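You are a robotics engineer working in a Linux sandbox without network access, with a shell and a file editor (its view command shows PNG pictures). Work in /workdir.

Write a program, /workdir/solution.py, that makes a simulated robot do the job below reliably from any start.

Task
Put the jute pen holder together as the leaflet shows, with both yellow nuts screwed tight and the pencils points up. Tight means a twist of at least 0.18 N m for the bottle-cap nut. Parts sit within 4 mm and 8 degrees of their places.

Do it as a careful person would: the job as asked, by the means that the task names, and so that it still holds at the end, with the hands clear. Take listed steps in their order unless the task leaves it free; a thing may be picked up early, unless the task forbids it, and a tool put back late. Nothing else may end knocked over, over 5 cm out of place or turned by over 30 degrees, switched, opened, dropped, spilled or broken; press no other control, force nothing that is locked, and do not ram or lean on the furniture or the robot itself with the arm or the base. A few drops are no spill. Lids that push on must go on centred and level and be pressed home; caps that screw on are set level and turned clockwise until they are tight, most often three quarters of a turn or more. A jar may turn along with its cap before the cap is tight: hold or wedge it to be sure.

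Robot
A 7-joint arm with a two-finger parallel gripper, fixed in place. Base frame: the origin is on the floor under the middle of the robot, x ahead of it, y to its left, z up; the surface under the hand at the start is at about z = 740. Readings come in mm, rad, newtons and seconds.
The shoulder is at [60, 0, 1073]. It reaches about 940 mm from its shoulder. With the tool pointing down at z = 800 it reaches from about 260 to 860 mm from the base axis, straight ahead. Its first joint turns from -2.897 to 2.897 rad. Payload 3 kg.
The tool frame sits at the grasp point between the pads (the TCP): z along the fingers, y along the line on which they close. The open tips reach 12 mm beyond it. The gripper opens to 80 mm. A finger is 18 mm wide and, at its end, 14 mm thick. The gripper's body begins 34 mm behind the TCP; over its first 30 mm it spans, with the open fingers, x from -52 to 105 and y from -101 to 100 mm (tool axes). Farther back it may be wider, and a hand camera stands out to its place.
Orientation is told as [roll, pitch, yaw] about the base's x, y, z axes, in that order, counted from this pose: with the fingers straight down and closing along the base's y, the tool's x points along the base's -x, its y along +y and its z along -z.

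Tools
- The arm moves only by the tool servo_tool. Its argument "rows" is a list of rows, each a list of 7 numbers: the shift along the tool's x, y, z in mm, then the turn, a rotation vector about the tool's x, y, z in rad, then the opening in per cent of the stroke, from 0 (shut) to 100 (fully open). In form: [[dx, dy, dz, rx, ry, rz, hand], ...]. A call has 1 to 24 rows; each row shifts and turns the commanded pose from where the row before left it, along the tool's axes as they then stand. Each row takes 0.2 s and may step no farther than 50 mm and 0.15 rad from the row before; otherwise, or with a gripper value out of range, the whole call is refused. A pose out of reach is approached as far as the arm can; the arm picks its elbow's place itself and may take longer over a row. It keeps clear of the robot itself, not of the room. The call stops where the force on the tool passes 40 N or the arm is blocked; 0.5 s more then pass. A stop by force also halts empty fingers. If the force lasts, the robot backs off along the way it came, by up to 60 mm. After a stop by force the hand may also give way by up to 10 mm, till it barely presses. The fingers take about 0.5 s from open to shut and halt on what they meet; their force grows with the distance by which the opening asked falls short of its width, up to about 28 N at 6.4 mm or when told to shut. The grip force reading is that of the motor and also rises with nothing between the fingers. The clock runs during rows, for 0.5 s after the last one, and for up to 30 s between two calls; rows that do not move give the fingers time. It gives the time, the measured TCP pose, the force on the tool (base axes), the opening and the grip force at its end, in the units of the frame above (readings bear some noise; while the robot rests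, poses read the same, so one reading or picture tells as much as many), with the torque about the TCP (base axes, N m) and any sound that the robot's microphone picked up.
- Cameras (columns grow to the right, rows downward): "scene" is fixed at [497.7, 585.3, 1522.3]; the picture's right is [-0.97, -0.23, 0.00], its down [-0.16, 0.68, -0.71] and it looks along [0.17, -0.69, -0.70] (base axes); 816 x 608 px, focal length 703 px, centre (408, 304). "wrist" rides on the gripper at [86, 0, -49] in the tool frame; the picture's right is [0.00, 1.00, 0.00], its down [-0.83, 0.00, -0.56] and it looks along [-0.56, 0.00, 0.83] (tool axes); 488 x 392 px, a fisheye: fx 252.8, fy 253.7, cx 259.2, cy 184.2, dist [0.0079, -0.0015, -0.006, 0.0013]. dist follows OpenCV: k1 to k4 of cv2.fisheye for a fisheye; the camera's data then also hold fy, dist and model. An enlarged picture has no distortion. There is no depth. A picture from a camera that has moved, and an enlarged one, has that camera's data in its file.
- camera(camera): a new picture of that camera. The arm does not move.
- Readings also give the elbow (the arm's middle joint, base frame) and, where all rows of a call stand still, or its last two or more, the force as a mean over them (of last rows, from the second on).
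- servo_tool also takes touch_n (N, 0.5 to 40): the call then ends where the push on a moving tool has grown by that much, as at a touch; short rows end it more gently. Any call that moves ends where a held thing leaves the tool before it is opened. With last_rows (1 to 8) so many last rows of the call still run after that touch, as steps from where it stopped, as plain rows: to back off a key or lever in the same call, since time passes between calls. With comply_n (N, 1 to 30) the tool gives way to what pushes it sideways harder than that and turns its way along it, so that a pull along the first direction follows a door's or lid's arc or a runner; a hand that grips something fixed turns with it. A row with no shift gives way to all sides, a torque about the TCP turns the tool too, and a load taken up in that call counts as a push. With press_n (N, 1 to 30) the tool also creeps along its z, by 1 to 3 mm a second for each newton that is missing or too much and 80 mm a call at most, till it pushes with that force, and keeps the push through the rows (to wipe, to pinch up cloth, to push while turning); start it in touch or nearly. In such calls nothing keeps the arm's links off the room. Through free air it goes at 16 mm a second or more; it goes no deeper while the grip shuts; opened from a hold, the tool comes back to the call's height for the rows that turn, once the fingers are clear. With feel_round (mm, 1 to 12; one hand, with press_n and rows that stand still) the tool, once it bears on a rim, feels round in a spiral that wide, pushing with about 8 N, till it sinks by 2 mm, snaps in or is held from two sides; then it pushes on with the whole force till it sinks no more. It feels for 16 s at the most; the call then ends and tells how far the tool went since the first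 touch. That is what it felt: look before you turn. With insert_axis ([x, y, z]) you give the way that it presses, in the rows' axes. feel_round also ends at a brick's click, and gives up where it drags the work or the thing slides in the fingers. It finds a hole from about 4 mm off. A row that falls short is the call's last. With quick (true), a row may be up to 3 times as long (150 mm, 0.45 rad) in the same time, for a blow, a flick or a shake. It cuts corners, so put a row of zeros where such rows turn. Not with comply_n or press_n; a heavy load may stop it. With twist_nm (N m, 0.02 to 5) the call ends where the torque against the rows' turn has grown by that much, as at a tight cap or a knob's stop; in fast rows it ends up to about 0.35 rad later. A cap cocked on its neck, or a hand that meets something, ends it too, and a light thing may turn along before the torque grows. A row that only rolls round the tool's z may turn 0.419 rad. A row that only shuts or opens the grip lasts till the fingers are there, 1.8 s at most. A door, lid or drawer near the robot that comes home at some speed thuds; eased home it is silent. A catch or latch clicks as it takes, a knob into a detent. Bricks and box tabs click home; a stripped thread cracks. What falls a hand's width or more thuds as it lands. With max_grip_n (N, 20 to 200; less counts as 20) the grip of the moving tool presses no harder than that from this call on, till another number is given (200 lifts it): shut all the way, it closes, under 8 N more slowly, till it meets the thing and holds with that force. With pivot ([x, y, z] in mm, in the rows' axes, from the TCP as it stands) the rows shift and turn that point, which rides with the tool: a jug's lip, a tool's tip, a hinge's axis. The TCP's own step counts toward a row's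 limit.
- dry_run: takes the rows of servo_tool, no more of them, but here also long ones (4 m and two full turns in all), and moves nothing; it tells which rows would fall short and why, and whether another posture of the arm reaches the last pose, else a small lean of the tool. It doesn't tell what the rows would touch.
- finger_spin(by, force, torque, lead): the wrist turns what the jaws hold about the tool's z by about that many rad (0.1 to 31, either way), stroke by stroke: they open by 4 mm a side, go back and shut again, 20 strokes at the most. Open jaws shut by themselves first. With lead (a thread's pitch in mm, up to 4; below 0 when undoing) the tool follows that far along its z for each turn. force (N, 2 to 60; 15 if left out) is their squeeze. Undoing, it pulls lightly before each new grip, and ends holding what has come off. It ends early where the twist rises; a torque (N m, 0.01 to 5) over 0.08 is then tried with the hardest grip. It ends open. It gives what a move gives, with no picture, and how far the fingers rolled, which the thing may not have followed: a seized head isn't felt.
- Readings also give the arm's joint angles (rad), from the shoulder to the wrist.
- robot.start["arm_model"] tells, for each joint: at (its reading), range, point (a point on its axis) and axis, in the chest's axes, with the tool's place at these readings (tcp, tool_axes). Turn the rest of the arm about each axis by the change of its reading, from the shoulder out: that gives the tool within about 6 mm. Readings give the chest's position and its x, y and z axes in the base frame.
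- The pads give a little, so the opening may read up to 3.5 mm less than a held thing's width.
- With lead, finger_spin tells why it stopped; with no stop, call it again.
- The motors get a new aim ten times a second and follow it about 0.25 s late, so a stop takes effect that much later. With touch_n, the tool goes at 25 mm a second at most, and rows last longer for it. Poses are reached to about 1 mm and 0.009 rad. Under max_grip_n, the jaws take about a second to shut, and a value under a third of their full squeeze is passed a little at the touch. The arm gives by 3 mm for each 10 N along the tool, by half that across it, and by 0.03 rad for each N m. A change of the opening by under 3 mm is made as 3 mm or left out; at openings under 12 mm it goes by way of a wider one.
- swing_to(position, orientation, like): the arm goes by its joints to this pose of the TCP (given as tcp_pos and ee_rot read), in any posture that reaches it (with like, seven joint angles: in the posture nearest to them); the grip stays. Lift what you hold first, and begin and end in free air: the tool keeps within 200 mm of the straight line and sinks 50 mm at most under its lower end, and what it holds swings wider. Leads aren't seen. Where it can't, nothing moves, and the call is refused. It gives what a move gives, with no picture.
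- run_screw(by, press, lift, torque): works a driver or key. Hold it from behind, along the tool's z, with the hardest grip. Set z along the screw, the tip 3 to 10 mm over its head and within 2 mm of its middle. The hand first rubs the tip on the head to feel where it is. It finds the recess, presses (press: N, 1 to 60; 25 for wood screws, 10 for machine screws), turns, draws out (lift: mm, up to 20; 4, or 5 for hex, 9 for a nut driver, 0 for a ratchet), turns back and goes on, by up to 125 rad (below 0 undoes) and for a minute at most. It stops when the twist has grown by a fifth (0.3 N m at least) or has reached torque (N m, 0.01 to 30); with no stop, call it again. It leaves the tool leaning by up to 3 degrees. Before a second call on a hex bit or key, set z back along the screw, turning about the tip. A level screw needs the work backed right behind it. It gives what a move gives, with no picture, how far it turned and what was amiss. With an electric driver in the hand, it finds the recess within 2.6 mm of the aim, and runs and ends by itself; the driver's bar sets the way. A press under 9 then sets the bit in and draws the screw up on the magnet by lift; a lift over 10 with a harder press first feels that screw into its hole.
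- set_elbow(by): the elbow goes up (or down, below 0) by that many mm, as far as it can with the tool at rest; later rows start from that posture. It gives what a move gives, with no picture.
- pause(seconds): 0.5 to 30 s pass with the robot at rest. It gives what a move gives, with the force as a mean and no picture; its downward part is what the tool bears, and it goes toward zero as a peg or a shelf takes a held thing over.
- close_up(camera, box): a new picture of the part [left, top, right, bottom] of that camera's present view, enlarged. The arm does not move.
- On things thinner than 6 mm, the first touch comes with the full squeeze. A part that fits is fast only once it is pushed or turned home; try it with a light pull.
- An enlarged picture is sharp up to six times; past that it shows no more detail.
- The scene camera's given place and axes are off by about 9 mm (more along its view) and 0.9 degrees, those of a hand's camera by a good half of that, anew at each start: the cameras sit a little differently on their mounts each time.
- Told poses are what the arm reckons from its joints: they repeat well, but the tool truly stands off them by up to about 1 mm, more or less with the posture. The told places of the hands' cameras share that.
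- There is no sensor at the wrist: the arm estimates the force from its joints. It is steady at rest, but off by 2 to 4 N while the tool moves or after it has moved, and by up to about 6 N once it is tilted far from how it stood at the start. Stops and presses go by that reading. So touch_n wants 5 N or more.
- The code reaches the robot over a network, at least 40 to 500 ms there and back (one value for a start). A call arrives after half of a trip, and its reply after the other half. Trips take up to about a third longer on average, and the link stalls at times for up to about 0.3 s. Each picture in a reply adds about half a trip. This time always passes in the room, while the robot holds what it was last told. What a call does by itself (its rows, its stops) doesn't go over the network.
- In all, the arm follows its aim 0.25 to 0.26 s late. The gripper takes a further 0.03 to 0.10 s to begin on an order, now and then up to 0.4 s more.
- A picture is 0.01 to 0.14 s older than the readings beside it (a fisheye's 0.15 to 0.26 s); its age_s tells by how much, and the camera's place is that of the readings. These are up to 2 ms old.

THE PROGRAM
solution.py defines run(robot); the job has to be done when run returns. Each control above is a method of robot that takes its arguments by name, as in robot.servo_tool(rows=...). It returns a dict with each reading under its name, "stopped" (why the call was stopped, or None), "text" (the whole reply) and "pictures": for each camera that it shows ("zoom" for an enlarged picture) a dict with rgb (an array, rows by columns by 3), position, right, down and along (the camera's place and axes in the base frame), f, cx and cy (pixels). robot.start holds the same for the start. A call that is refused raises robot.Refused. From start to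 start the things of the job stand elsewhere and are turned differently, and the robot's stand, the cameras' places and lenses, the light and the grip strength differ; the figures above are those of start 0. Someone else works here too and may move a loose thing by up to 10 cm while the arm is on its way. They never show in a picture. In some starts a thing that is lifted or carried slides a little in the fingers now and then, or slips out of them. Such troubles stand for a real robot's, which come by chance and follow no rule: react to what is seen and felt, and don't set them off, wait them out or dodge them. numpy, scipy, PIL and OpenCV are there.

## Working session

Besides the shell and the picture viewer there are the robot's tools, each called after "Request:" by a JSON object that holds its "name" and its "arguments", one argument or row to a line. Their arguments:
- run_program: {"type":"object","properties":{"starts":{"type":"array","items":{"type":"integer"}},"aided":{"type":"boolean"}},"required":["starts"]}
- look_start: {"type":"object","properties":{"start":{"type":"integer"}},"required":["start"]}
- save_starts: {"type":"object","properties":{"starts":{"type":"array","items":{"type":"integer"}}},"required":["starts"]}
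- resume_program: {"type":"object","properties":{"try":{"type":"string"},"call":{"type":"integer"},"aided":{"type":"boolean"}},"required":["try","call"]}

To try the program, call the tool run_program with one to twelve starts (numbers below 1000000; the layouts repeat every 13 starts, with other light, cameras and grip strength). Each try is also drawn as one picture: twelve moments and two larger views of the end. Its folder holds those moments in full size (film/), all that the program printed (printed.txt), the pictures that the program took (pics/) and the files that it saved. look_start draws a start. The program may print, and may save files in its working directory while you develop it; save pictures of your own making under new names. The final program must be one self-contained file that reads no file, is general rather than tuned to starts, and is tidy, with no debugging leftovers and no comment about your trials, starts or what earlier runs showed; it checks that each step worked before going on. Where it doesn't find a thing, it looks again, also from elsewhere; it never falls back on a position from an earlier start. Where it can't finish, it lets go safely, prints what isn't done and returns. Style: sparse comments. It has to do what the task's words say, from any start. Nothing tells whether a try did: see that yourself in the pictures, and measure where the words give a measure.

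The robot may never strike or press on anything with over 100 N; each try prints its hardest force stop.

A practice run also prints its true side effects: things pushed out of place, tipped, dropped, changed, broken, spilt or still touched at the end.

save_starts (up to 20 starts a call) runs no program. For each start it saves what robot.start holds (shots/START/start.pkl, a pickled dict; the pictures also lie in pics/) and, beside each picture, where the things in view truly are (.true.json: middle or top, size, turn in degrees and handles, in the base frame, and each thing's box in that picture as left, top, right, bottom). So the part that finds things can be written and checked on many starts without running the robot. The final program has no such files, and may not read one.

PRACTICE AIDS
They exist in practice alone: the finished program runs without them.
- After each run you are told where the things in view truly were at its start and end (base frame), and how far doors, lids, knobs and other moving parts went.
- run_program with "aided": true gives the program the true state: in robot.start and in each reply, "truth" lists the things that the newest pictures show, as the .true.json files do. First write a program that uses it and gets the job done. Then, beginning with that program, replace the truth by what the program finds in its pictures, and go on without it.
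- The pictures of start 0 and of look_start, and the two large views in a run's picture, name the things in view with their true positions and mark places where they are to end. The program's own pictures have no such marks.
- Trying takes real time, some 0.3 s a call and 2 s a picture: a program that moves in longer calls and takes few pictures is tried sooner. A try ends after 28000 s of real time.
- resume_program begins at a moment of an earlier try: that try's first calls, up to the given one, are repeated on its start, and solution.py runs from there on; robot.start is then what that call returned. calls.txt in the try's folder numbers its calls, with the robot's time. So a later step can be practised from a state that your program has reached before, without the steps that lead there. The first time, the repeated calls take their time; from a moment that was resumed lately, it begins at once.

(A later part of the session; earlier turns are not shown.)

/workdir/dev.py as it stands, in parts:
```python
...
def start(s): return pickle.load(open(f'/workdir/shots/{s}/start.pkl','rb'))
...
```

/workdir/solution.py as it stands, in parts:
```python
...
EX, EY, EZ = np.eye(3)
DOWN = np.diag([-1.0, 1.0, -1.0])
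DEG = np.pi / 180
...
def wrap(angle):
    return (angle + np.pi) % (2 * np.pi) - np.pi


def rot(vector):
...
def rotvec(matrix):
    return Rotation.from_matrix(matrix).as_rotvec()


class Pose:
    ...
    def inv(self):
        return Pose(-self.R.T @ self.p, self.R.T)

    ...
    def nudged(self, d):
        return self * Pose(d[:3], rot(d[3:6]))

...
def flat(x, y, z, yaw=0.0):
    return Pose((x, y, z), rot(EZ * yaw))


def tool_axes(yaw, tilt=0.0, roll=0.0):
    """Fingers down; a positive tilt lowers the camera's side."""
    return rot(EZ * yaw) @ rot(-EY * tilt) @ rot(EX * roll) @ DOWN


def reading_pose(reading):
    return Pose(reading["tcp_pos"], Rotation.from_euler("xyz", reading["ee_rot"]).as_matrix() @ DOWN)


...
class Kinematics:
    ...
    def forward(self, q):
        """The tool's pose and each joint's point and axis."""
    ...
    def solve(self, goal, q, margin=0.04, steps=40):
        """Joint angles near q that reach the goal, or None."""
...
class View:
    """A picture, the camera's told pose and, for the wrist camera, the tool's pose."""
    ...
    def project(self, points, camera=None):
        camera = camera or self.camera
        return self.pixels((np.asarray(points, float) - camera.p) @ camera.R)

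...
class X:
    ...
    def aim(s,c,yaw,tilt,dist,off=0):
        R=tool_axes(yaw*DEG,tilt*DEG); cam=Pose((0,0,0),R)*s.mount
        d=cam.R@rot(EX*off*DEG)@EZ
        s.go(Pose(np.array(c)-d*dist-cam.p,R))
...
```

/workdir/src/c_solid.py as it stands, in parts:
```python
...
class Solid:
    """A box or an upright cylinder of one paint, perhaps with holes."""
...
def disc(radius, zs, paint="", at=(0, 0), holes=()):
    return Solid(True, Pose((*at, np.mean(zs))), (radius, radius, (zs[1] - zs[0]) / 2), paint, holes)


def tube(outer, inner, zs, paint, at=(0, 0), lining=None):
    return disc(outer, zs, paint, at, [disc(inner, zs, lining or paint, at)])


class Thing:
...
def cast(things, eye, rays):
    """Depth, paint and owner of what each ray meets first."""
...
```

View /workdir/v/a.png

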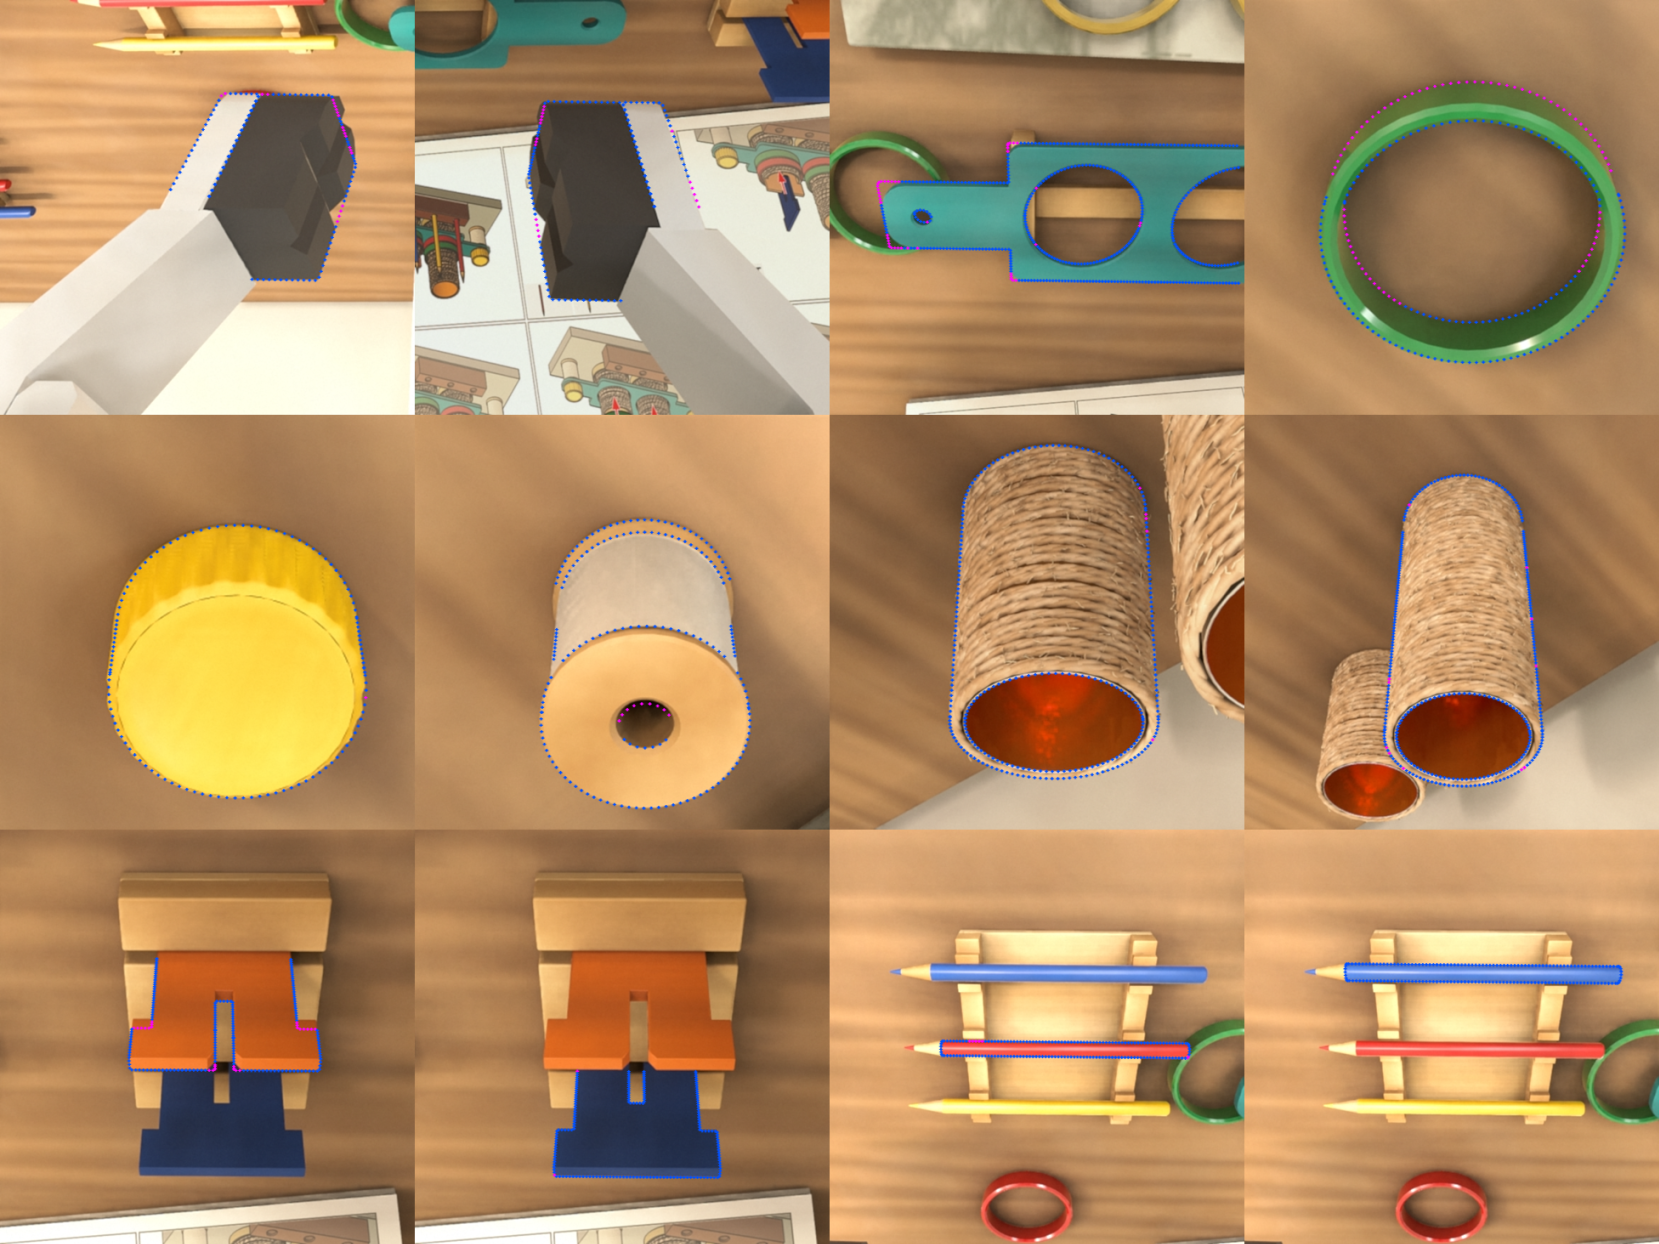

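```bash
cd /workdir; cat > src/d_parts.py <<'EOF'


# ---------------------------------------------------------------- the kit and the hand (mm)

SIDES = (-1, 1)
SLAB, BLOCK_TOP, COLLAR_TOP, STUD_TOP = 17, 45, 29, 66
ROW, CAN_X, STUD_X, HOLE_Y, HOLE_X = 16, 33, 105, -41, 42
TALL, SHORT, REEL, YOKE, NUT, BANGLE, DIVIDER, EARS, PENCIL = 117, 70, 34, 5, 15, 12, 56, 16, 135


def can(height):
    return [disc(24.9, (1.5, height - 0.8), "twine", holes=[disc(21.1, (2, height - 0.8), "copper")])]


def divider(paint, slot_up):
    thick, middle, top = (-1.9, 1.9), DIVIDER / 2, DIVIDER
    solids = [box((s * 2.5, s * 19.7), thick, (0, top - EARS), paint) for s in SIDES]
    solids += [box((s * 2.5, s * 25), thick, (top - EARS, top), paint) for s in SIDES]
    return solids + [box((-2.6, 2.6), thick, (0, middle) if slot_up else (middle, top), paint)]


def pencil(paint):
    """Its z runs from the butt to the point."""
    return [disc(3.5, (0, 116.5), paint), disc(2.9, (116.5, 123)), disc(1.8, (123, 129)),
            disc(0.7, (129, PENCIL))]


SHAPES = {
    "base": [
        box((-124.9, 124.9), (-54.9, 54.9), (2.3, SLAB), "marble"),
        box((-61.9, 61.9), (HOLE_Y - 11, HOLE_Y + 11), (SLAB, BLOCK_TOP - 0.4), "block",
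            [disc(4.3, (SLAB + 2, BLOCK_TOP - 0.4), "hole", (i * HOLE_X, HOLE_Y)) for i in (-1, 0, 1)]),
        *(tube(29.2, 26.4, (SLAB, COLLAR_TOP - 0.9), "brass", (s * CAN_X, ROW)) for s in SIDES),
        *(disc(2.95, (SLAB, STUD_TOP - 1.2), "steel", (s * STUD_X, ROW)) for s in SIDES)],
    "tall can": can(TALL),
    "short can": can(SHORT),
    "reel": [disc(13.4, (0.3, 2.6), "beech"), disc(12.55, (2.6, REEL - 2.8), "thread"),
             disc(13.4, (REEL - 2.8, REEL - 0.5), "beech", holes=[disc(3.6, (0, REEL - 0.5), "hole")])],
    "yoke": [box((-66, 66), (-34.1, 34.1), (0.8, 4.2), "teal",
                 [disc(26.35, (0.8, 4.2), "teal", (s * CAN_X, 0)) for s in SIDES]),
             *(box((s * 66, s * 121.5), (-16.1, 16.1), (0.8, 4.2), "teal",
                   [disc(4.1, (0.8, 4.2), "teal", (s * STUD_X, 0))]) for s in SIDES)],
    "nut": [disc(14.85, (0, NUT - 1.3), "yellow")],
    "red bangle": [tube(29.85, 26.3, (0.9, BANGLE - 1.1), "red")],
    "green bangle": [tube(29.85, 26.3, (0.9, BANGLE - 1.1), "green")],
    "orange divider": divider("orange", True),
    "blue divider": divider("blue", False),
    **{paint + " pencil": pencil(paint) for paint in ("red", "yellow", "blue")},
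}


def part(kind, pose):
    return Thing(kind, SHAPES[kind], pose)


def fingers(opening, painted=False):
    pad, side = ("pad", "finger") if painted else ("", "")
    solids = []
    for s in SIDES:
        y = opening / 2
        solids += [box((-8.5, 8.5), (s * y, s * (y + 9.8)), (-5, 11), pad),
                   box((-8.5, 8.5), (s * (y + 9.8), s * (y + 14.8)), (-5, 11), side),
                   box((-10.5, 10.5), (s * (y + 8), s * (y + 20)), (-16, -4.5)),
                   box((-11, 11), (s * (y + 10), s * (y + 26)), (-36, -16))]
    return solids


def hand_body():
    camera = Solid(False, Pose((87, 0, -64), rot(EY * -34 * DEG)), (13, 13, 13), "")
    stalk = Solid(False, Pose((54, 0, -82), rot(EY * -24 * DEG)), (28, 6, 6), "")
    return [box((-20, 20), (-101, 101), (-50, -34)), box((-25, 25), (-103, 101), (-80, -50)),
            box((-31, 31), (-104, 101), (-112, -80)), box((-52, -28), (-17, 17), (-85, -44)),
            camera, stalk, disc(45, (-175, -108)), box((-22, 22), (-100, 96), (-152, -112))]


HAND = hand_body()
EOF
cat > src/f_arm.py <<'EOF'


# ---------------------------------------------------------------- arm and cameras

class Arm:
    def __init__(self, robot):
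        self.robot, self.reading = robot, robot.start
        self.kin = Kinematics(robot.start)
        self.aim = self.pose
        self.opening = 80.0

    @property
    def pose(self):
        return reading_pose(self.reading)

    @property
    def joints(self):
        return np.array(self.reading["joint angles"])

    @property
    def width(self):
        return self.reading["grip_width"]

    def rows(self, poses, step, turn):
        rows, last = [], self.aim
        for pose in poses:
            spin = rotvec(last.R.T @ pose.R)
            n = int(np.ceil(max(np.linalg.norm(pose.p - last.p) / step, np.linalg.norm(spin) / turn, 1e-9)))
            for i in range(n):
                shift = (pose.p - last.p) / n @ last.R @ rot(spin * i / n)
                rows.append([*map(float, shift), *map(float, spin / n), self.opening / 0.8])
            last = pose
        return rows

    def send(self, rows, **guard):
        for i in range(0, len(rows), 24):
            self.reading = self.robot.servo_tool(rows=rows[i:i + 24], **guard)
            if self.reading["stopped"]:
                return False
        return True

    def still(self, count):
        return [[0, 0, 0, 0, 0, 0, self.opening / 0.8]] * count

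    def move(self, *poses, step=40, turn=0.14, rest=2, free=True, **guard):
        """Straight through the poses. A free move ends in the air, where the reading shows the aim."""
        done = self.send(self.rows(poses, step, turn) + self.still(rest), **guard)
        self.aim = self.pose if free or not done else poses[-1]
        return done

    def grip(self, opening, rows=4):
        self.opening = float(np.clip(opening, 0, 80))
        self.send(self.still(rows))

    def swing(self, pose, joints):
        angles = Rotation.from_matrix(pose.R @ DOWN).as_euler("xyz")
        try:
            self.reading = self.robot.swing_to(position=pose.p.tolist(), orientation=angles.tolist(),
                                               like=[float(q) for q in joints])
        except self.robot.Refused:
            return False
        self.send(self.still(1))
        self.aim = self.pose
        return True


class Eyes:
    """Takes pictures and corrects them for the wrist camera's mounting and colour cast."""

    def __init__(self, arm):
        self.arm, self.robot = arm, arm.robot
        self.lens = View(self.robot.start["pictures"]["wrist"])
        self.mount = arm.pose.inv() * self.lens.told
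        self.mounts = []
        self.correction = np.zeros(6)
        self.gains = np.ones(3, np.float32)

    def camera(self, tool):
        return (tool * self.mount).nudged(self.correction)

    def correct(self, view):
        view.tool = view.told * self.mount.inv()
        view.camera = view.told.nudged(self.correction)
        return view

    def wrist(self, picture):
        view = View(picture, self.mount, self.arm.width)
        view.rgb *= self.gains
        self.mounts.append(self.arm.pose.inv() * view.told)
        return self.correct(view)

    def wide(self):
        return self.wrist(self.robot.camera(camera="wrist")["pictures"]["wrist"])

    def zoom(self, points, margin):
        """A close-up of these points and of margin (mm) round them; None if they are out of sight."""
        camera = self.camera(self.arm.pose)
        around = np.vstack([camera.R.T[:2], -camera.R.T[:2]]) * margin
        uv = self.lens.project((np.reshape(points, (-1, 1, 3)) + around).reshape(-1, 3), camera)
        size = self.lens.rgb.shape[1::-1]
        low, high = np.clip(uv.min(0), 0, size), np.clip(uv.max(0), 0, size)
        if (high - low).min() < 12:
            return None
        reply = self.robot.close_up(camera="wrist", box=[float(v) for v in (*low, *high)])
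        return self.wrist(reply["pictures"]["zoom"])

    def looking_at(self, point, axes, distance, above=0.0):
        """The tool's pose that shows the point from that far, so much above the picture's middle."""
        camera = self.camera(Pose(R=axes))
        return Pose(point - distance * camera.R @ rot(EX * above) @ EZ - camera.p, axes)
EOF
cat > exp2.py <<'EOF'

import pickle
def run(robot):
    arm=Arm(robot); eyes=Eyes(arm); log=[]
    tr={t['name']:t for t in robot.start['truth']}
    def keep(tag,v):
        log.append((tag,v.rgb.astype(np.uint8),v.told.p,v.told.R,v.f,v.centre,v.dist,{k:x for k,x in arm.reading.items() if k not in('pictures','truth')}))
    Y=np.array(tr['plywood yoke']['centre']); b=tr['marble pen holder base']; B=flat(*b['centre'][:2],740,b['yaw']*DEG)
    S=arm.kin.shoulder; az=np.arctan2(Y[1]-S[1],Y[0]-S[0])
    def go(G):
        a=np.arctan2(G.p[1]-S[1],G.p[0]-S[0])
        q=arm.kin.solve(G,[a,0,0,2.1,0,1.0,np.clip(wrap(a-(G*Pose(R=DOWN)).yaw+.78)-.78,-3.6,2)])
        if q is None: print('no ik',G.p); return False
        q0=arm.joints; n=int(np.abs(q-q0).max()/0.11)+1
        arm.move(*[arm.kin.forward(q0+(q-q0)*i/n)[0] for i in range(1,n)],G,step=49,turn=.149)
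        print(np.round(G.p),'err',np.round(arm.pose.p-G.p,1),np.round(arm.joints-q,2),arm.reading['stopped'],arm.reading['clock'])
        if np.abs(arm.joints-q).max()>.3:
            ok=arm.swing(G,q); print(' swing',ok,np.round(arm.pose.p-G.p,1),np.round(arm.joints-q,2),arm.reading['clock'])
        return True
    for r,da in ((450,-10),(430,-40),(620,-18),(620,12),(450,18)):
        a=az+da*DEG; R=tool_axes(a,-20*DEG); c=eyes.camera(Pose(R=R))
        if go(Pose(np.array([S[0]+r*np.cos(a),S[1]+r*np.sin(a),1120])-c.p,R)): keep('wide',eyes.wide())
    a=np.arctan2(B.p[1]-S[1],B.p[0]-S[0])
    for yaw,tilt,dist in ((0,-20,270),(0,18,250),(-70,0,240),(70,0,240),(160,0,240)):
        if go(eyes.looking_at(B((0,0,25)),tool_axes(a+yaw*DEG,tilt*DEG),dist,8*DEG)):
            for u in (-65,65): keep('base',eyes.zoom(B((u,0,25)),80))
    for w in (80,30):
        arm.grip(w)
        for s in SIDES: keep('finger',eyes.zoom(arm.pose((0,s*(w/2+7),2)),17))
    pickle.dump(log,open('log.pkl','wb'))
EOF
cat src/[a-x]_*.py exp2.py > solution.py
```

```text
(no output)
```

Request:
{"name": "run_program", "arguments": {
  "starts": [13,14,15,16,17,18],
  "aided": true
}}

```text
start 13: the program ran to its end; ended at 47 s after 38 calls; force stops 0; side effects: none; picture: runs/007_start13/film.png
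truly, at the start (base frame, mm): marble pen holder base middle [678.0, -79.0, 773.0], turned -136.0 degrees; tall twine-wound can middle [807.0, 162.0, 798.0], turned -94.0 degrees; short twine-wound can middle [900.0, 121.0, 775.0], turned -110.0 degrees; white cotton reel middle [697.0, 173.0, 757.0], turned -174.0 degrees; white cotton reel middle [531.0, -177.0, 757.0], turned 7.0 degrees; plywood yoke middle [764.0, -166.0, 758.0], turned -134.0 degrees; red bangle middle [349.0, -275.0, 746.0], turned -34.0 degrees; green bangle middle [675.0, -253.0, 746.0], turned 59.0 degrees; green bangle middle [418.0, -29.0, 746.0], turned 107.0 degrees; red bangle middle [680.0, -404.0, 746.0], turned -27.0 degrees; orange divider middle [879.0, 7.0, 772.0], turned -134.0 degrees; blue divider middle [911.0, -23.0, 772.0], turned -134.0 degrees; red colouring pencil middle [594.0, -307.0, 758.0], turned 136.0 degrees; yellow colouring pencil middle [617.0, -334.0, 758.0], turned -44.0 degrees; blue colouring pencil middle [567.0, -281.0, 758.0], turned -44.0 degrees; bottle-cap nut middle [494.0, 71.0, 747.0], turned -160.0 degrees
truly, at the end (base frame, mm): marble pen holder base middle [678.0, -79.0, 773.0], turned -136.0 degrees; tall twine-wound can middle [807.0, 162.0, 798.0], turned -94.0 degrees; short twine-wound can middle [900.0, 121.0, 775.0], turned -110.0 degrees; white cotton reel middle [697.0, 173.0, 757.0], turned -174.0 degrees; white cotton reel middle [531.0, -177.0, 757.0], turned 7.0 degrees; plywood yoke middle [764.0, -166.0, 758.0], turned -134.0 degrees; red bangle middle [349.0, -275.0, 746.0], turned -34.0 degrees; green bangle middle [675.0, -253.0, 746.0], turned 59.0 degrees; green bangle middle [418.0, -29.0, 746.0], turned 107.0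 degrees; red bangle middle [680.0, -404.0, 746.0], turned -27.0 degrees; orange divider middle [879.0, 7.0, 772.0], turned -134.0 degrees; blue divider middle [911.0, -23.0, 772.0], turned -134.0 degrees; red colouring pencil middle [594.0, -307.0, 758.0], turned 136.0 degrees; yellow colouring pencil middle [617.0, -334.0, 758.0], turned -44.0 degrees; blue colouring pencil middle [567.0, -281.0, 758.0], turned -44.0 degrees; bottle-cap nut middle [494.0, 71.0, 747.0], turned -160.0 degrees
[ 533. -203. 1045.] err [-0.4 -0.4 -0.6] [ 0.14  0.   -0.14  0.    0.02 -0.   -0.01] None 2.6
[ 356. -397. 1045.] err [ 0.7 -0.4  1.2] [ 0.4   0.01 -0.41 -0.01  0.03  0.01 -0.02] None 5.1
 swing True [ 0.1 -0.2 -0.1] [ 0.12  0.   -0.12 -0.    0.01  0.   -0.01] 7.4
[ 646. -356. 1045.] err [-0.4 -0.2  0.8] [-0.06 -0.    0.1   0.01 -0.06 -0.01  0.03] None 10.6
[ 745.  -15. 1045.] err [-2.1 -0.  -1.5] [-0.15  0.01  0.29  0.01 -0.18  0.01  0.07] None 14.2
[ 573.   43. 1045.] err [-0.2  0.7 -0.9] [-0.33  0.01  0.35  0.   -0.05 -0.    0.04] None 17.3
 swing True [-0.2 -0.   0.2] [-0.02  0.    0.03 -0.   -0.    0.01  0.  ] 19.6
[713. -83. 958.] err [-0.4 -0.8  0. ] [ 0.05 -0.   -0.07  0.    0.04 -0.   -0.02] None 22.0
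[602. -69. 925.] err [ 0.1  0.6 -0. ] [ 0.08 -0.   -0.07 -0.    0.02  0.   -0.01] None 25.8
[674. -60. 932.] err [0.3 0.4 0.5] [ 0.22  0.01 -0.23 -0.    0.12  0.01 -0.08] None 29.6
[669. -96. 932.] err [ 0.1 -0.3 -0.3] [-0.1   0.    0.11 -0.   -0.06  0.01  0.04] None 36.3
[695. -88. 932.] err [-0.3  0.   0.6] [-0.32  0.02  0.35  0.   -0.2   0.01  0.13] None 40.8
 swing True [-0.3  0.2 -0.3] [-0.02 -0.    0.03  0.   -0.01 -0.    0.01] 43.0

start 14: the program ran to its end; ended at 47 s after 36 calls; force stops 0; side effects: none; picture: runs/007_start14/film.png
truly, at the start (base frame, mm): marble pen holder base middle [281.0, -543.0, 773.0], turned 176.0 degrees; tall twine-wound can middle [551.0, -402.0, 798.0], turned 43.0 degrees; short twine-wound can middle [478.0, -555.0, 775.0], turned -91.0 degrees; white cotton reel middle [353.0, -367.0, 757.0], turned 56.0 degrees; white cotton reel middle [553.0, -591.0, 757.0], turned 168.0 degrees; plywood yoke middle [278.0, -686.0, 758.0], turned 178.0 degrees; red bangle middle [113.0, -444.0, 746.0], turned -2.0 degrees; green bangle middle [68.0, -548.0, 746.0], turned 11.0 degrees; green bangle middle [-15.0, -701.0, 746.0], turned -96.0 degrees; red bangle middle [129.0, -315.0, 746.0], turned 60.0 degrees; orange divider middle [485.0, -658.0, 772.0], turned 178.0 degrees; blue divider middle [483.0, -702.0, 772.0], turned 178.0 degrees; red colouring pencil middle [60.0, -653.0, 758.0], turned 88.0 degrees; yellow colouring pencil middle [59.0, -688.0, 758.0], turned -92.0 degrees; blue colouring pencil middle [62.0, -616.0, 758.0], turned -92.0 degrees; bottle-cap nut middle [264.0, -408.0, 747.0], turned 65.0 degrees
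truly, at the end (base frame, mm): marble pen holder base middle [281.0, -543.0, 773.0], turned 176.0 degrees; tall twine-wound can middle [551.0, -402.0, 798.0], turned 43.0 degrees; short twine-wound can middle [478.0, -555.0, 775.0], turned -91.0 degrees; white cotton reel middle [353.0, -367.0, 757.0], turned 56.0 degrees; white cotton reel middle [553.0, -591.0, 757.0], turned 168.0 degrees; plywood yoke middle [278.0, -686.0, 758.0], turned 178.0 degrees; red bangle middle [113.0, -444.0, 746.0], turned -2.0 degrees; green bangle middle [68.0, -548.0, 746.0], turned 11.0 degrees; green bangle middle [-15.0, -701.0, 746.0], turned -96.0 degrees; red bangle middle [129.0, -315.0, 746.0], turned 60.0 degrees; orange divider middle [485.0, -658.0, 772.0], turned 178.0 degrees; blue divider middle [483.0, -702.0, 772.0], turned 178.0 degrees; red colouring pencil middle [60.0, -653.0, 758.0], turned 88.0 degrees; yellow colouring pencil middle [59.0, -688.0, 758.0], turned -92.0 degrees; blue colouring pencil middle [62.0, -616.0, 758.0], turned -92.0 degrees; bottle-cap nut middle [264.0, -408.0, 747.0], turned 65.0 degrees
[ 129. -510. 1044.] err [-0.4 -0.2 -0. ] [ 0.08  0.   -0.08 -0.01  0.01  0.   -0.01] None 3.2
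[-128. -458. 1044.] err [-0.1 -1.   0.3] [ 0.38  0.01 -0.38 -0.    0.02 -0.   -0.03] None 5.8
 swing True [-0.2 -0.3 -0. ] [ 0.16  0.   -0.16 -0.    0.01 -0.   -0.01] 7.9
[  56. -685. 1044.] err [ 0.8  0.6 -0.4] [-0.03  0.    0.06 -0.   -0.04  0.    0.02] None 11.2
[ 399. -595. 1044.] err [-0.2 -0.3  1.1] [-0.11  0.01  0.21 -0.01 -0.13  0.01  0.06] None 14.9
[ 360. -418. 1044.] err [-0.4 -0.3 -1. ] [-0.29  0.    0.31  0.   -0.04 -0.01  0.04] None 18.2
 swing True [ 0.1 -0.2 -0. ] [-0.03  0.    0.03  0.   -0.   -0.    0.01] 20.5
[ 294. -576.  958.] err [ 0.2  0.2 -0.4] [ 0.08  0.01 -0.1  -0.01  0.05  0.01 -0.04] None 22.9
[ 252. -472.  924.] err [0.5 0.5 0.5] [ 0.13 -0.   -0.12  0.    0.03 -0.   -0.02] None 26.6
[ 295. -530.  931.] err [-0.1 -0.3 -0.8] [ 0.25  0.01 -0.26 -0.    0.1   0.   -0.07] None 30.6
[ 262. -544.  931.] err [-0.3  0.2  0.6] [ 0.02 -0.   -0.02 -0.    0.   -0.    0.  ] None 37.5
[ 282. -562.  931.] err [ 0.1  0.4 -0.3] [-0.21  0.01  0.21 -0.   -0.1   0.    0.07] None 42.1

start 15: the program ran to its end; ended at 47 s after 34 calls; force stops 0; side effects: none; picture: runs/007_start15/film.png
truly, at the start (base frame, mm): marble pen holder base middle [613.0, 289.0, 773.0], turned -101.0 degrees; tall twine-wound can middle [613.0, 502.0, 798.0], turned -72.0 degrees; short twine-wound can middle [371.0, 407.0, 775.0], turned 125.0 degrees; white cotton reel middle [591.0, 583.0, 757.0], turned -76.0 degrees; white cotton reel middle [758.0, 528.0, 757.0], turned 46.0 degrees; plywood yoke middle [729.0, 244.0, 758.0], turned -95.0 degrees; red bangle middle [524.0, -23.0, 746.0], turned -152.0 degrees; green bangle middle [406.0, -7.0, 746.0], turned -159.0 degrees; green bangle middle [404.0, 96.0, 746.0], turned 97.0 degrees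; red bangle middle [535.0, 76.0, 746.0], turned 17.0 degrees; orange divider middle [711.0, 452.0, 772.0], turned -95.0 degrees; blue divider middle [755.0, 448.0, 772.0], turned -95.0 degrees; red colouring pencil middle [685.0, 28.0, 758.0], turned 175.0 degrees; yellow colouring pencil middle [720.0, 25.0, 758.0], turned -5.0 degrees; blue colouring pencil middle [648.0, 31.0, 758.0], turned -5.0 degrees; bottle-cap nut middle [479.0, 210.0, 747.0], turned -11.0 degrees
truly, at the end (base frame, mm): marble pen holder base middle [613.0, 289.0, 773.0], turned -101.0 degrees; tall twine-wound can middle [613.0, 502.0, 798.0], turned -72.0 degrees; short twine-wound can middle [371.0, 407.0, 775.0], turned 125.0 degrees; white cotton reel middle [591.0, 583.0, 757.0], turned -76.0 degrees; white cotton reel middle [758.0, 528.0, 757.0], turned 46.0 degrees; plywood yoke middle [729.0, 244.0, 758.0], turned -95.0 degrees; red bangle middle [524.0, -23.0, 746.0], turned -152.0 degrees; green bangle middle [406.0, -7.0, 746.0], turned -159.0 degrees; green bangle middle [404.0, 96.0, 746.0], turned 97.0 degrees; red bangle middle [535.0, 76.0, 746.0], turned 17.0 degrees; orange divider middle [711.0, 452.0, 772.0], turned -95.0 degrees; blue divider middle [755.0, 448.0, 772.0], turned -95.0 degrees; red colouring pencil middle [685.0, 28.0, 758.0], turned 175.0 degrees; yellow colouring pencil middle [720.0, 25.0, 758.0], turned -5.0 degrees; blue colouring pencil middle [648.0, 31.0, 758.0], turned -5.0 degrees; bottle-cap nut middle [479.0, 210.0, 747.0], turned -11.0 degrees
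[ 567.   90. 1044.] err [-0.3  0.3  0.5] [-0.03 -0.    0.03  0.   -0.   -0.    0.01] None 2.0
[ 525. -169. 1044.] err [ 0.5 -1.2 -0.3] [ 0.22  0.01 -0.22 -0.01  0.01  0.   -0.01] None 5.6
[ 745.   25. 1044.] err [-0.5  0.9 -0.5] [ 0.02  0.01 -0.04 -0.    0.02  0.01 -0.  ] None 9.1
[ 640.  364. 1044.] err [ 0.  -0.4  2.3] [-0.07 -0.    0.13  0.01 -0.08 -0.    0.04] None 12.6
[ 465.  317. 1044.] err [-0.1 -0.9 -0.4] [-0.18  0.    0.19  0.   -0.02 -0.    0.02] None 16.1
[644. 305. 958.] err [0.3 1.1 0.2] [-0.07  0.    0.1  -0.   -0.06  0.    0.03] None 18.8
[545. 253. 925.] err [ 0.1  0.3 -0. ] [-0.12  0.    0.12 -0.   -0.04  0.    0.02] None 23.1
[599. 302. 931.] err [ 0.5 -0.6 -0.3] [ 0.05  0.   -0.05  0.    0.02 -0.   -0.01] None 27.3
[616. 270. 931.] err [-0.4  0.1  0. ] [-0.24  0.01  0.26 -0.   -0.13  0.01  0.09] None 34.5
[632. 292. 931.] err [ 0.2 -0.1  0.2] [-0.47  0.06  0.52 -0.01 -0.3   0.03  0.19] None 39.3
 swing True [-0.1  0.1 -0.4] [-0.04  0.    0.04  0.   -0.02 -0.    0.01] 41.9

start 16: the program ran to its end; ended at 56 s after 36 calls; force stops 0; side effects: none; picture: runs/007_start16/film.png
truly, at the start (base frame, mm): marble pen holder base middle [508.0, 405.0, 773.0], turned -88.0 degrees; tall twine-wound can middle [293.0, 559.0, 798.0], turned -110.0 degrees; short twine-wound can middle [367.0, 645.0, 775.0], turned -180.0 degrees; white cotton reel middle [336.0, 451.0, 757.0], turned 21.0 degrees; white cotton reel middle [377.0, 229.0, 757.0], turned -142.0 degrees; plywood yoke middle [662.0, 361.0, 758.0], turned -90.0 degrees; red bangle middle [325.0, 367.0, 746.0], turned 68.0 degrees; green bangle middle [311.0, 166.0, 746.0], turned 179.0 degrees; green bangle middle [450.0, 170.0, 746.0], turned 99.0 degrees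; red bangle middle [781.0, 153.0, 746.0], turned 171.0 degrees; orange divider middle [626.0, 566.0, 772.0], turned -90.0 degrees; blue divider middle [670.0, 566.0, 772.0], turned -90.0 degrees; red colouring pencil middle [636.0, 142.0, 758.0], turned 180.0 degrees; yellow colouring pencil middle [670.0, 142.0, 758.0], turned 0.0 degrees; blue colouring pencil middle [598.0, 142.0, 758.0], turned 0.0 degrees; bottle-cap nut middle [473.0, 706.0, 747.0], turned -72.0 degrees
truly, at the end (base frame, mm): marble pen holder base middle [508.0, 405.0, 773.0], turned -88.0 degrees; tall twine-wound can middle [293.0, 559.0, 798.0], turned -110.0 degrees; short twine-wound can middle [367.0, 645.0, 775.0], turned -180.0 degrees; white cotton reel middle [336.0, 451.0, 757.0], turned 21.0 degrees; white cotton reel middle [377.0, 229.0, 757.0], turned -142.0 degrees; plywood yoke middle [662.0, 361.0, 758.0], turned -90.0 degrees; red bangle middle [325.0, 367.0, 746.0], turned 68.0 degrees; green bangle middle [311.0, 166.0, 746.0], turned 179.0 degrees; green bangle middle [450.0, 170.0, 746.0], turned 99.0 degrees; red bangle middle [781.0, 153.0, 746.0], turned 171.0 degrees; orange divider middle [626.0, 566.0, 772.0], turned -90.0 degrees; blue divider middle [670.0, 566.0, 772.0], turned -90.0 degrees; red colouring pencil middle [636.0, 142.0, 758.0], turned 180.0 degrees; yellow colouring pencil middle [670.0, 142.0, 758.0], turned 0.0 degrees; blue colouring pencil middle [598.0, 142.0, 758.0], turned 0.0 degrees; bottle-cap nut middle [473.0, 706.0, 747.0], turned -72.0 degrees
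[ 541.  184. 1044.] err [ 0.7 -0.   0.3] [-0.23  0.    0.24 -0.   -0.03 -0.    0.02] None 3.2
[ 549.  -78. 1044.] err [-0.9 -0.3  0.4] [ 0.03 -0.   -0.03  0.    0.    0.   -0.01] None 6.1
[ 728.  154. 1044.] err [ 1.5 -0.5 -1.3] [-0.07  0.01  0.13 -0.01 -0.08  0.    0.04] None 10.0
[ 561.  467. 1044.] err [-0.8  0.2  0.7] [-0.15  0.01  0.27 -0.   -0.17  0.01  0.07] None 14.2
[ 398.  388. 1044.] err [ 0.4 -0.4 -0. ] [-0.33  0.01  0.35  0.   -0.04 -0.    0.04] None 18.0
 swing True [-0.   0.4 -0.1] [-0.12  0.    0.13  0.   -0.01 -0.    0.02] 20.7
[535. 429. 958.] err [-0.  -0.1 -0.2] [ 0.01  0.   -0.01  0.    0.    0.   -0.01] None 23.5
[451. 354. 925.] err [-0.3  0.1  0.2] [ 0. -0. -0. -0.  0.  0. -0.] None 28.2
[491. 414. 932.] err [-0.2 -0.2 -0.2] [ 0.16  0.   -0.17  0.    0.07 -0.   -0.04] None 32.9
[515. 387. 932.] err [ 0.2  0.7 -0.3] [-0.17  0.01  0.18 -0.   -0.08  0.    0.06] None 40.6
[526. 412. 932.] err [0.1 0.1 0.2] [-0.37  0.03  0.39 -0.   -0.2   0.01  0.13] None 45.9
 swing True [-0.4  0.2 -0.3] [-0.04 -0.    0.04  0.   -0.03 -0.    0.02] 48.5

start 17: the program ran to its end; ended at 40 s after 32 calls; force stops 0; side effects: none; picture: runs/007_start17/film.png
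truly, at the start (base frame, mm): marble pen holder base middle [487.0, 564.0, 773.0], turned -55.0 degrees; tall twine-wound can middle [261.0, 650.0, 798.0], turned -169.0 degrees; short twine-wound can middle [347.0, 543.0, 775.0], turned -25.0 degrees; white cotton reel middle [283.0, 442.0, 757.0], turned 63.0 degrees; white cotton reel middle [341.0, 744.0, 757.0], turned -2.0 degrees; plywood yoke middle [588.0, 630.0, 758.0], turned -52.0 degrees; red bangle middle [372.0, 332.0, 746.0], turned -95.0 degrees; green bangle middle [455.0, 266.0, 746.0], turned -116.0 degrees; green bangle middle [589.0, 413.0, 746.0], turned 35.0 degrees; red bangle middle [628.0, 328.0, 746.0], turned -116.0 degrees; orange divider middle [432.0, 769.0, 772.0], turned -52.0 degrees; blue divider middle [467.0, 796.0, 772.0], turned -52.0 degrees; red colouring pencil middle [704.0, 442.0, 758.0], turned -142.0 degrees; yellow colouring pencil middle [731.0, 463.0, 758.0], turned 38.0 degrees; blue colouring pencil middle [674.0, 419.0, 758.0], turned 38.0 degrees; bottle-cap nut middle [184.0, 744.0, 747.0], turned -125.0 degrees
truly, at the end (base frame, mm): marble pen holder base middle [487.0, 564.0, 773.0], turned -55.0 degrees; tall twine-wound can middle [261.0, 650.0, 798.0], turned -169.0 degrees; short twine-wound can middle [347.0, 543.0, 775.0], turned -25.0 degrees; white cotton reel middle [283.0, 442.0, 757.0], turned 63.0 degrees; white cotton reel middle [341.0, 744.0, 757.0], turned -2.0 degrees; plywood yoke middle [588.0, 630.0, 758.0], turned -52.0 degrees; red bangle middle [372.0, 332.0, 746.0], turned -95.0 degrees; green bangle middle [455.0, 266.0, 746.0], turned -116.0 degrees; green bangle middle [589.0, 413.0, 746.0], turned 35.0 degrees; red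 bangle middle [628.0, 328.0, 746.0], turned -116.0 degrees; orange divider middle [432.0, 769.0, 772.0], turned -52.0 degrees; blue divider middle [467.0, 796.0, 772.0], turned -52.0 degrees; red colouring pencil middle [704.0, 442.0, 758.0], turned -142.0 degrees; yellow colouring pencil middle [731.0, 463.0, 758.0], turned 38.0 degrees; blue colouring pencil middle [674.0, 419.0, 758.0], turned 38.0 degrees; bottle-cap nut middle [184.0, 744.0, 747.0], turned -125.0 degrees
[ 454.  332. 1044.] err [0.3 0.2 0.4] [-0.25  0.01  0.26 -0.   -0.03  0.    0.03] None 3.9
[ 548.   87. 1044.] err [-0.6  0.1 -0.8] [-0.01  0.    0.01  0.   -0.    0.    0.  ] None 6.1
[ 641.  364. 1044.] err [-0.6  0.8  0.6] [-0.08  0.01  0.16 -0.01 -0.1   0.01  0.05] None 9.3
[ 381.  606. 1044.] err [ 0.2 -0.7  1.5] [-0.17  0.01  0.31  0.   -0.2   0.01  0.09] None 12.9
 swing True [-0.   0.2  0.2] [-0.02  0.01  0.03 -0.02 -0.01  0.01  0.01] 14.9
[ 252.  478. 1044.] err [ 0.7 -0.5 -1. ] [-0.09  0.    0.1   0.   -0.02 -0.    0.01] None 17.9
no ik [508.37581034 592.85506242 957.81179614]
[441. 503. 925.] err [-0.6  0.1 -0.2] [ 0.05  0.   -0.05 -0.    0.04  0.   -0.03] None 21.0
[469. 570. 932.] err [-0.5  0.4 -0.2] [ 0.2   0.02 -0.24 -0.    0.17  0.01 -0.09] None 24.5
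[497. 548. 932.] err [0.4 0.2 0. ] [-0.14  0.01  0.17 -0.   -0.12  0.01  0.07] None 30.1
[503. 574. 932.] err [0.1 0.  0.3] [-0.32  0.05  0.43 -0.01 -0.32  0.03  0.16] None 34.2
 swing True [ 0.3 -0.2  0. ] [-0.01  0.    0.01 -0.   -0.01  0.    0.01] 36.4

start 18: the program ran to its end; ended at 50 s after 36 calls; force stops 0; side effects: none; picture: runs/007_start18/film.png
truly, at the start (base frame, mm): marble pen holder base middle [603.0, -232.0, 773.0], turned -136.0 degrees; tall twine-wound can middle [848.0, -15.0, 798.0], turned -98.0 degrees; short twine-wound can middle [656.0, 87.0, 775.0], turned -57.0 degrees; white cotton reel middle [949.0, -65.0, 757.0], turned -70.0 degrees; white cotton reel middle [612.0, -93.0, 757.0], turned 159.0 degrees; plywood yoke middle [737.0, -311.0, 758.0], turned -135.0 degrees; red bangle middle [277.0, -283.0, 746.0], turned -78.0 degrees; green bangle middle [418.0, -378.0, 746.0], turned -87.0 degrees; green bangle middle [411.0, -197.0, 746.0], turned 157.0 degrees; red bangle middle [636.0, -410.0, 746.0], turned 23.0 degrees; orange divider middle [857.0, -141.0, 772.0], turned -135.0 degrees; blue divider middle [888.0, -172.0, 772.0], turned -135.0 degrees; red colouring pencil middle [565.0, -449.0, 758.0], turned 135.0 degrees; yellow colouring pencil middle [589.0, -473.0, 758.0], turned -45.0 degrees; blue colouring pencil middle [538.0, -422.0, 758.0], turned -45.0 degrees; bottle-cap nut middle [704.0, 13.0, 747.0], turned -31.0 degrees
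truly, at the end (base frame, mm): marble pen holder base middle [603.0, -232.0, 773.0], turned -136.0 degrees; tall twine-wound can middle [848.0, -15.0, 798.0], turned -98.0 degrees; short twine-wound can middle [656.0, 87.0, 775.0], turned -57.0 degrees; white cotton reel middle [949.0, -65.0, 757.0], turned -70.0 degrees; white cotton reel middle [612.0, -93.0, 757.0], turned 159.0 degrees; plywood yoke middle [737.0, -311.0, 758.0], turned -135.0 degrees; red bangle middle [277.0, -283.0, 746.0], turned -78.0 degrees; green bangle middle [418.0, -378.0, 746.0], turned -87.0 degrees; green bangle middle [411.0, -197.0, 746.0], turned 157.0 degrees; red bangle middle [636.0, -410.0, 746.0], turned 23.0 degrees; orange divider middle [857.0, -141.0, 772.0], turned -135.0 degrees; blue divider middle [888.0, -172.0, 772.0], turned -135.0 degrees; red colouring pencil middle [565.0, -449.0, 758.0], turned 135.0 degrees; yellow colouring pencil middle [589.0, -473.0, 758.0], turned -45.0 degrees; blue colouring pencil middle [538.0, -422.0, 758.0], turned -45.0 degrees; bottle-cap nut middle [704.0, 13.0, 747.0], turned -31.0 degrees
[ 484. -293. 1044.] err [-0.1 -0.1  0.1] [ 0.37  0.01 -0.39 -0.    0.05  0.01 -0.04] None 3.6
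 swing True [-0.1 -0.2 -0.2] [ 0.02  0.   -0.02 -0.    0.    0.   -0.01] 6.1
[ 272. -447. 1044.] err [-0.2  1.1  0.6] [ 0.29  0.   -0.3   0.    0.02  0.   -0.01] None 9.5
[ 564. -464. 1044.] err [-0.1  0.6 -0.3] [ 0.07  0.   -0.12 -0.    0.07  0.01 -0.03] None 12.9
[ 728. -150. 1044.] err [-0.9  0.7 -0.9] [-0.02 -0.01  0.03  0.02 -0.02 -0.01  0.01] None 16.4
[ 572.  -60. 1044.] err [ 0.2 -0.2 -0.2] [-0.11  0.    0.12 -0.   -0.01  0.    0.01] None 19.6
[ 636. -246.  958.] err [-0.2 -0.1 -0.2] [ 0.02 -0.   -0.02  0.    0.02 -0.   -0.01] None 22.6
[ 532. -202.  924.] err [0.1 0.3 0.6] [ 0.04 -0.   -0.04 -0.   -0.02  0.01  0.02] None 26.5
[ 604. -213.  931.] err [ 0.3  0.2 -0.1] [ 0.15  0.   -0.15  0.    0.06 -0.   -0.04] None 30.6
[ 590. -246.  931.] err [ 0.5 -0.1 -0.4] [-0.16  0.01  0.17 -0.01 -0.07  0.01  0.05] None 37.6
[ 617. -245.  931.] err [-0.5  0.2 -0. ] [-0.36  0.02  0.37  0.   -0.18  0.01  0.11] None 42.3
 swing True [-0.   0.3  0.4] [-0.01  0.    0.01 -0.   -0.    0.01 -0.  ] 44.8
```

```bash
cd /workdir; ls runs
```

```text
002_start0
003_start0
004_start0
005_start0
007_start13
007_start14
007_start15
007_start16
007_start17
007_start18
```

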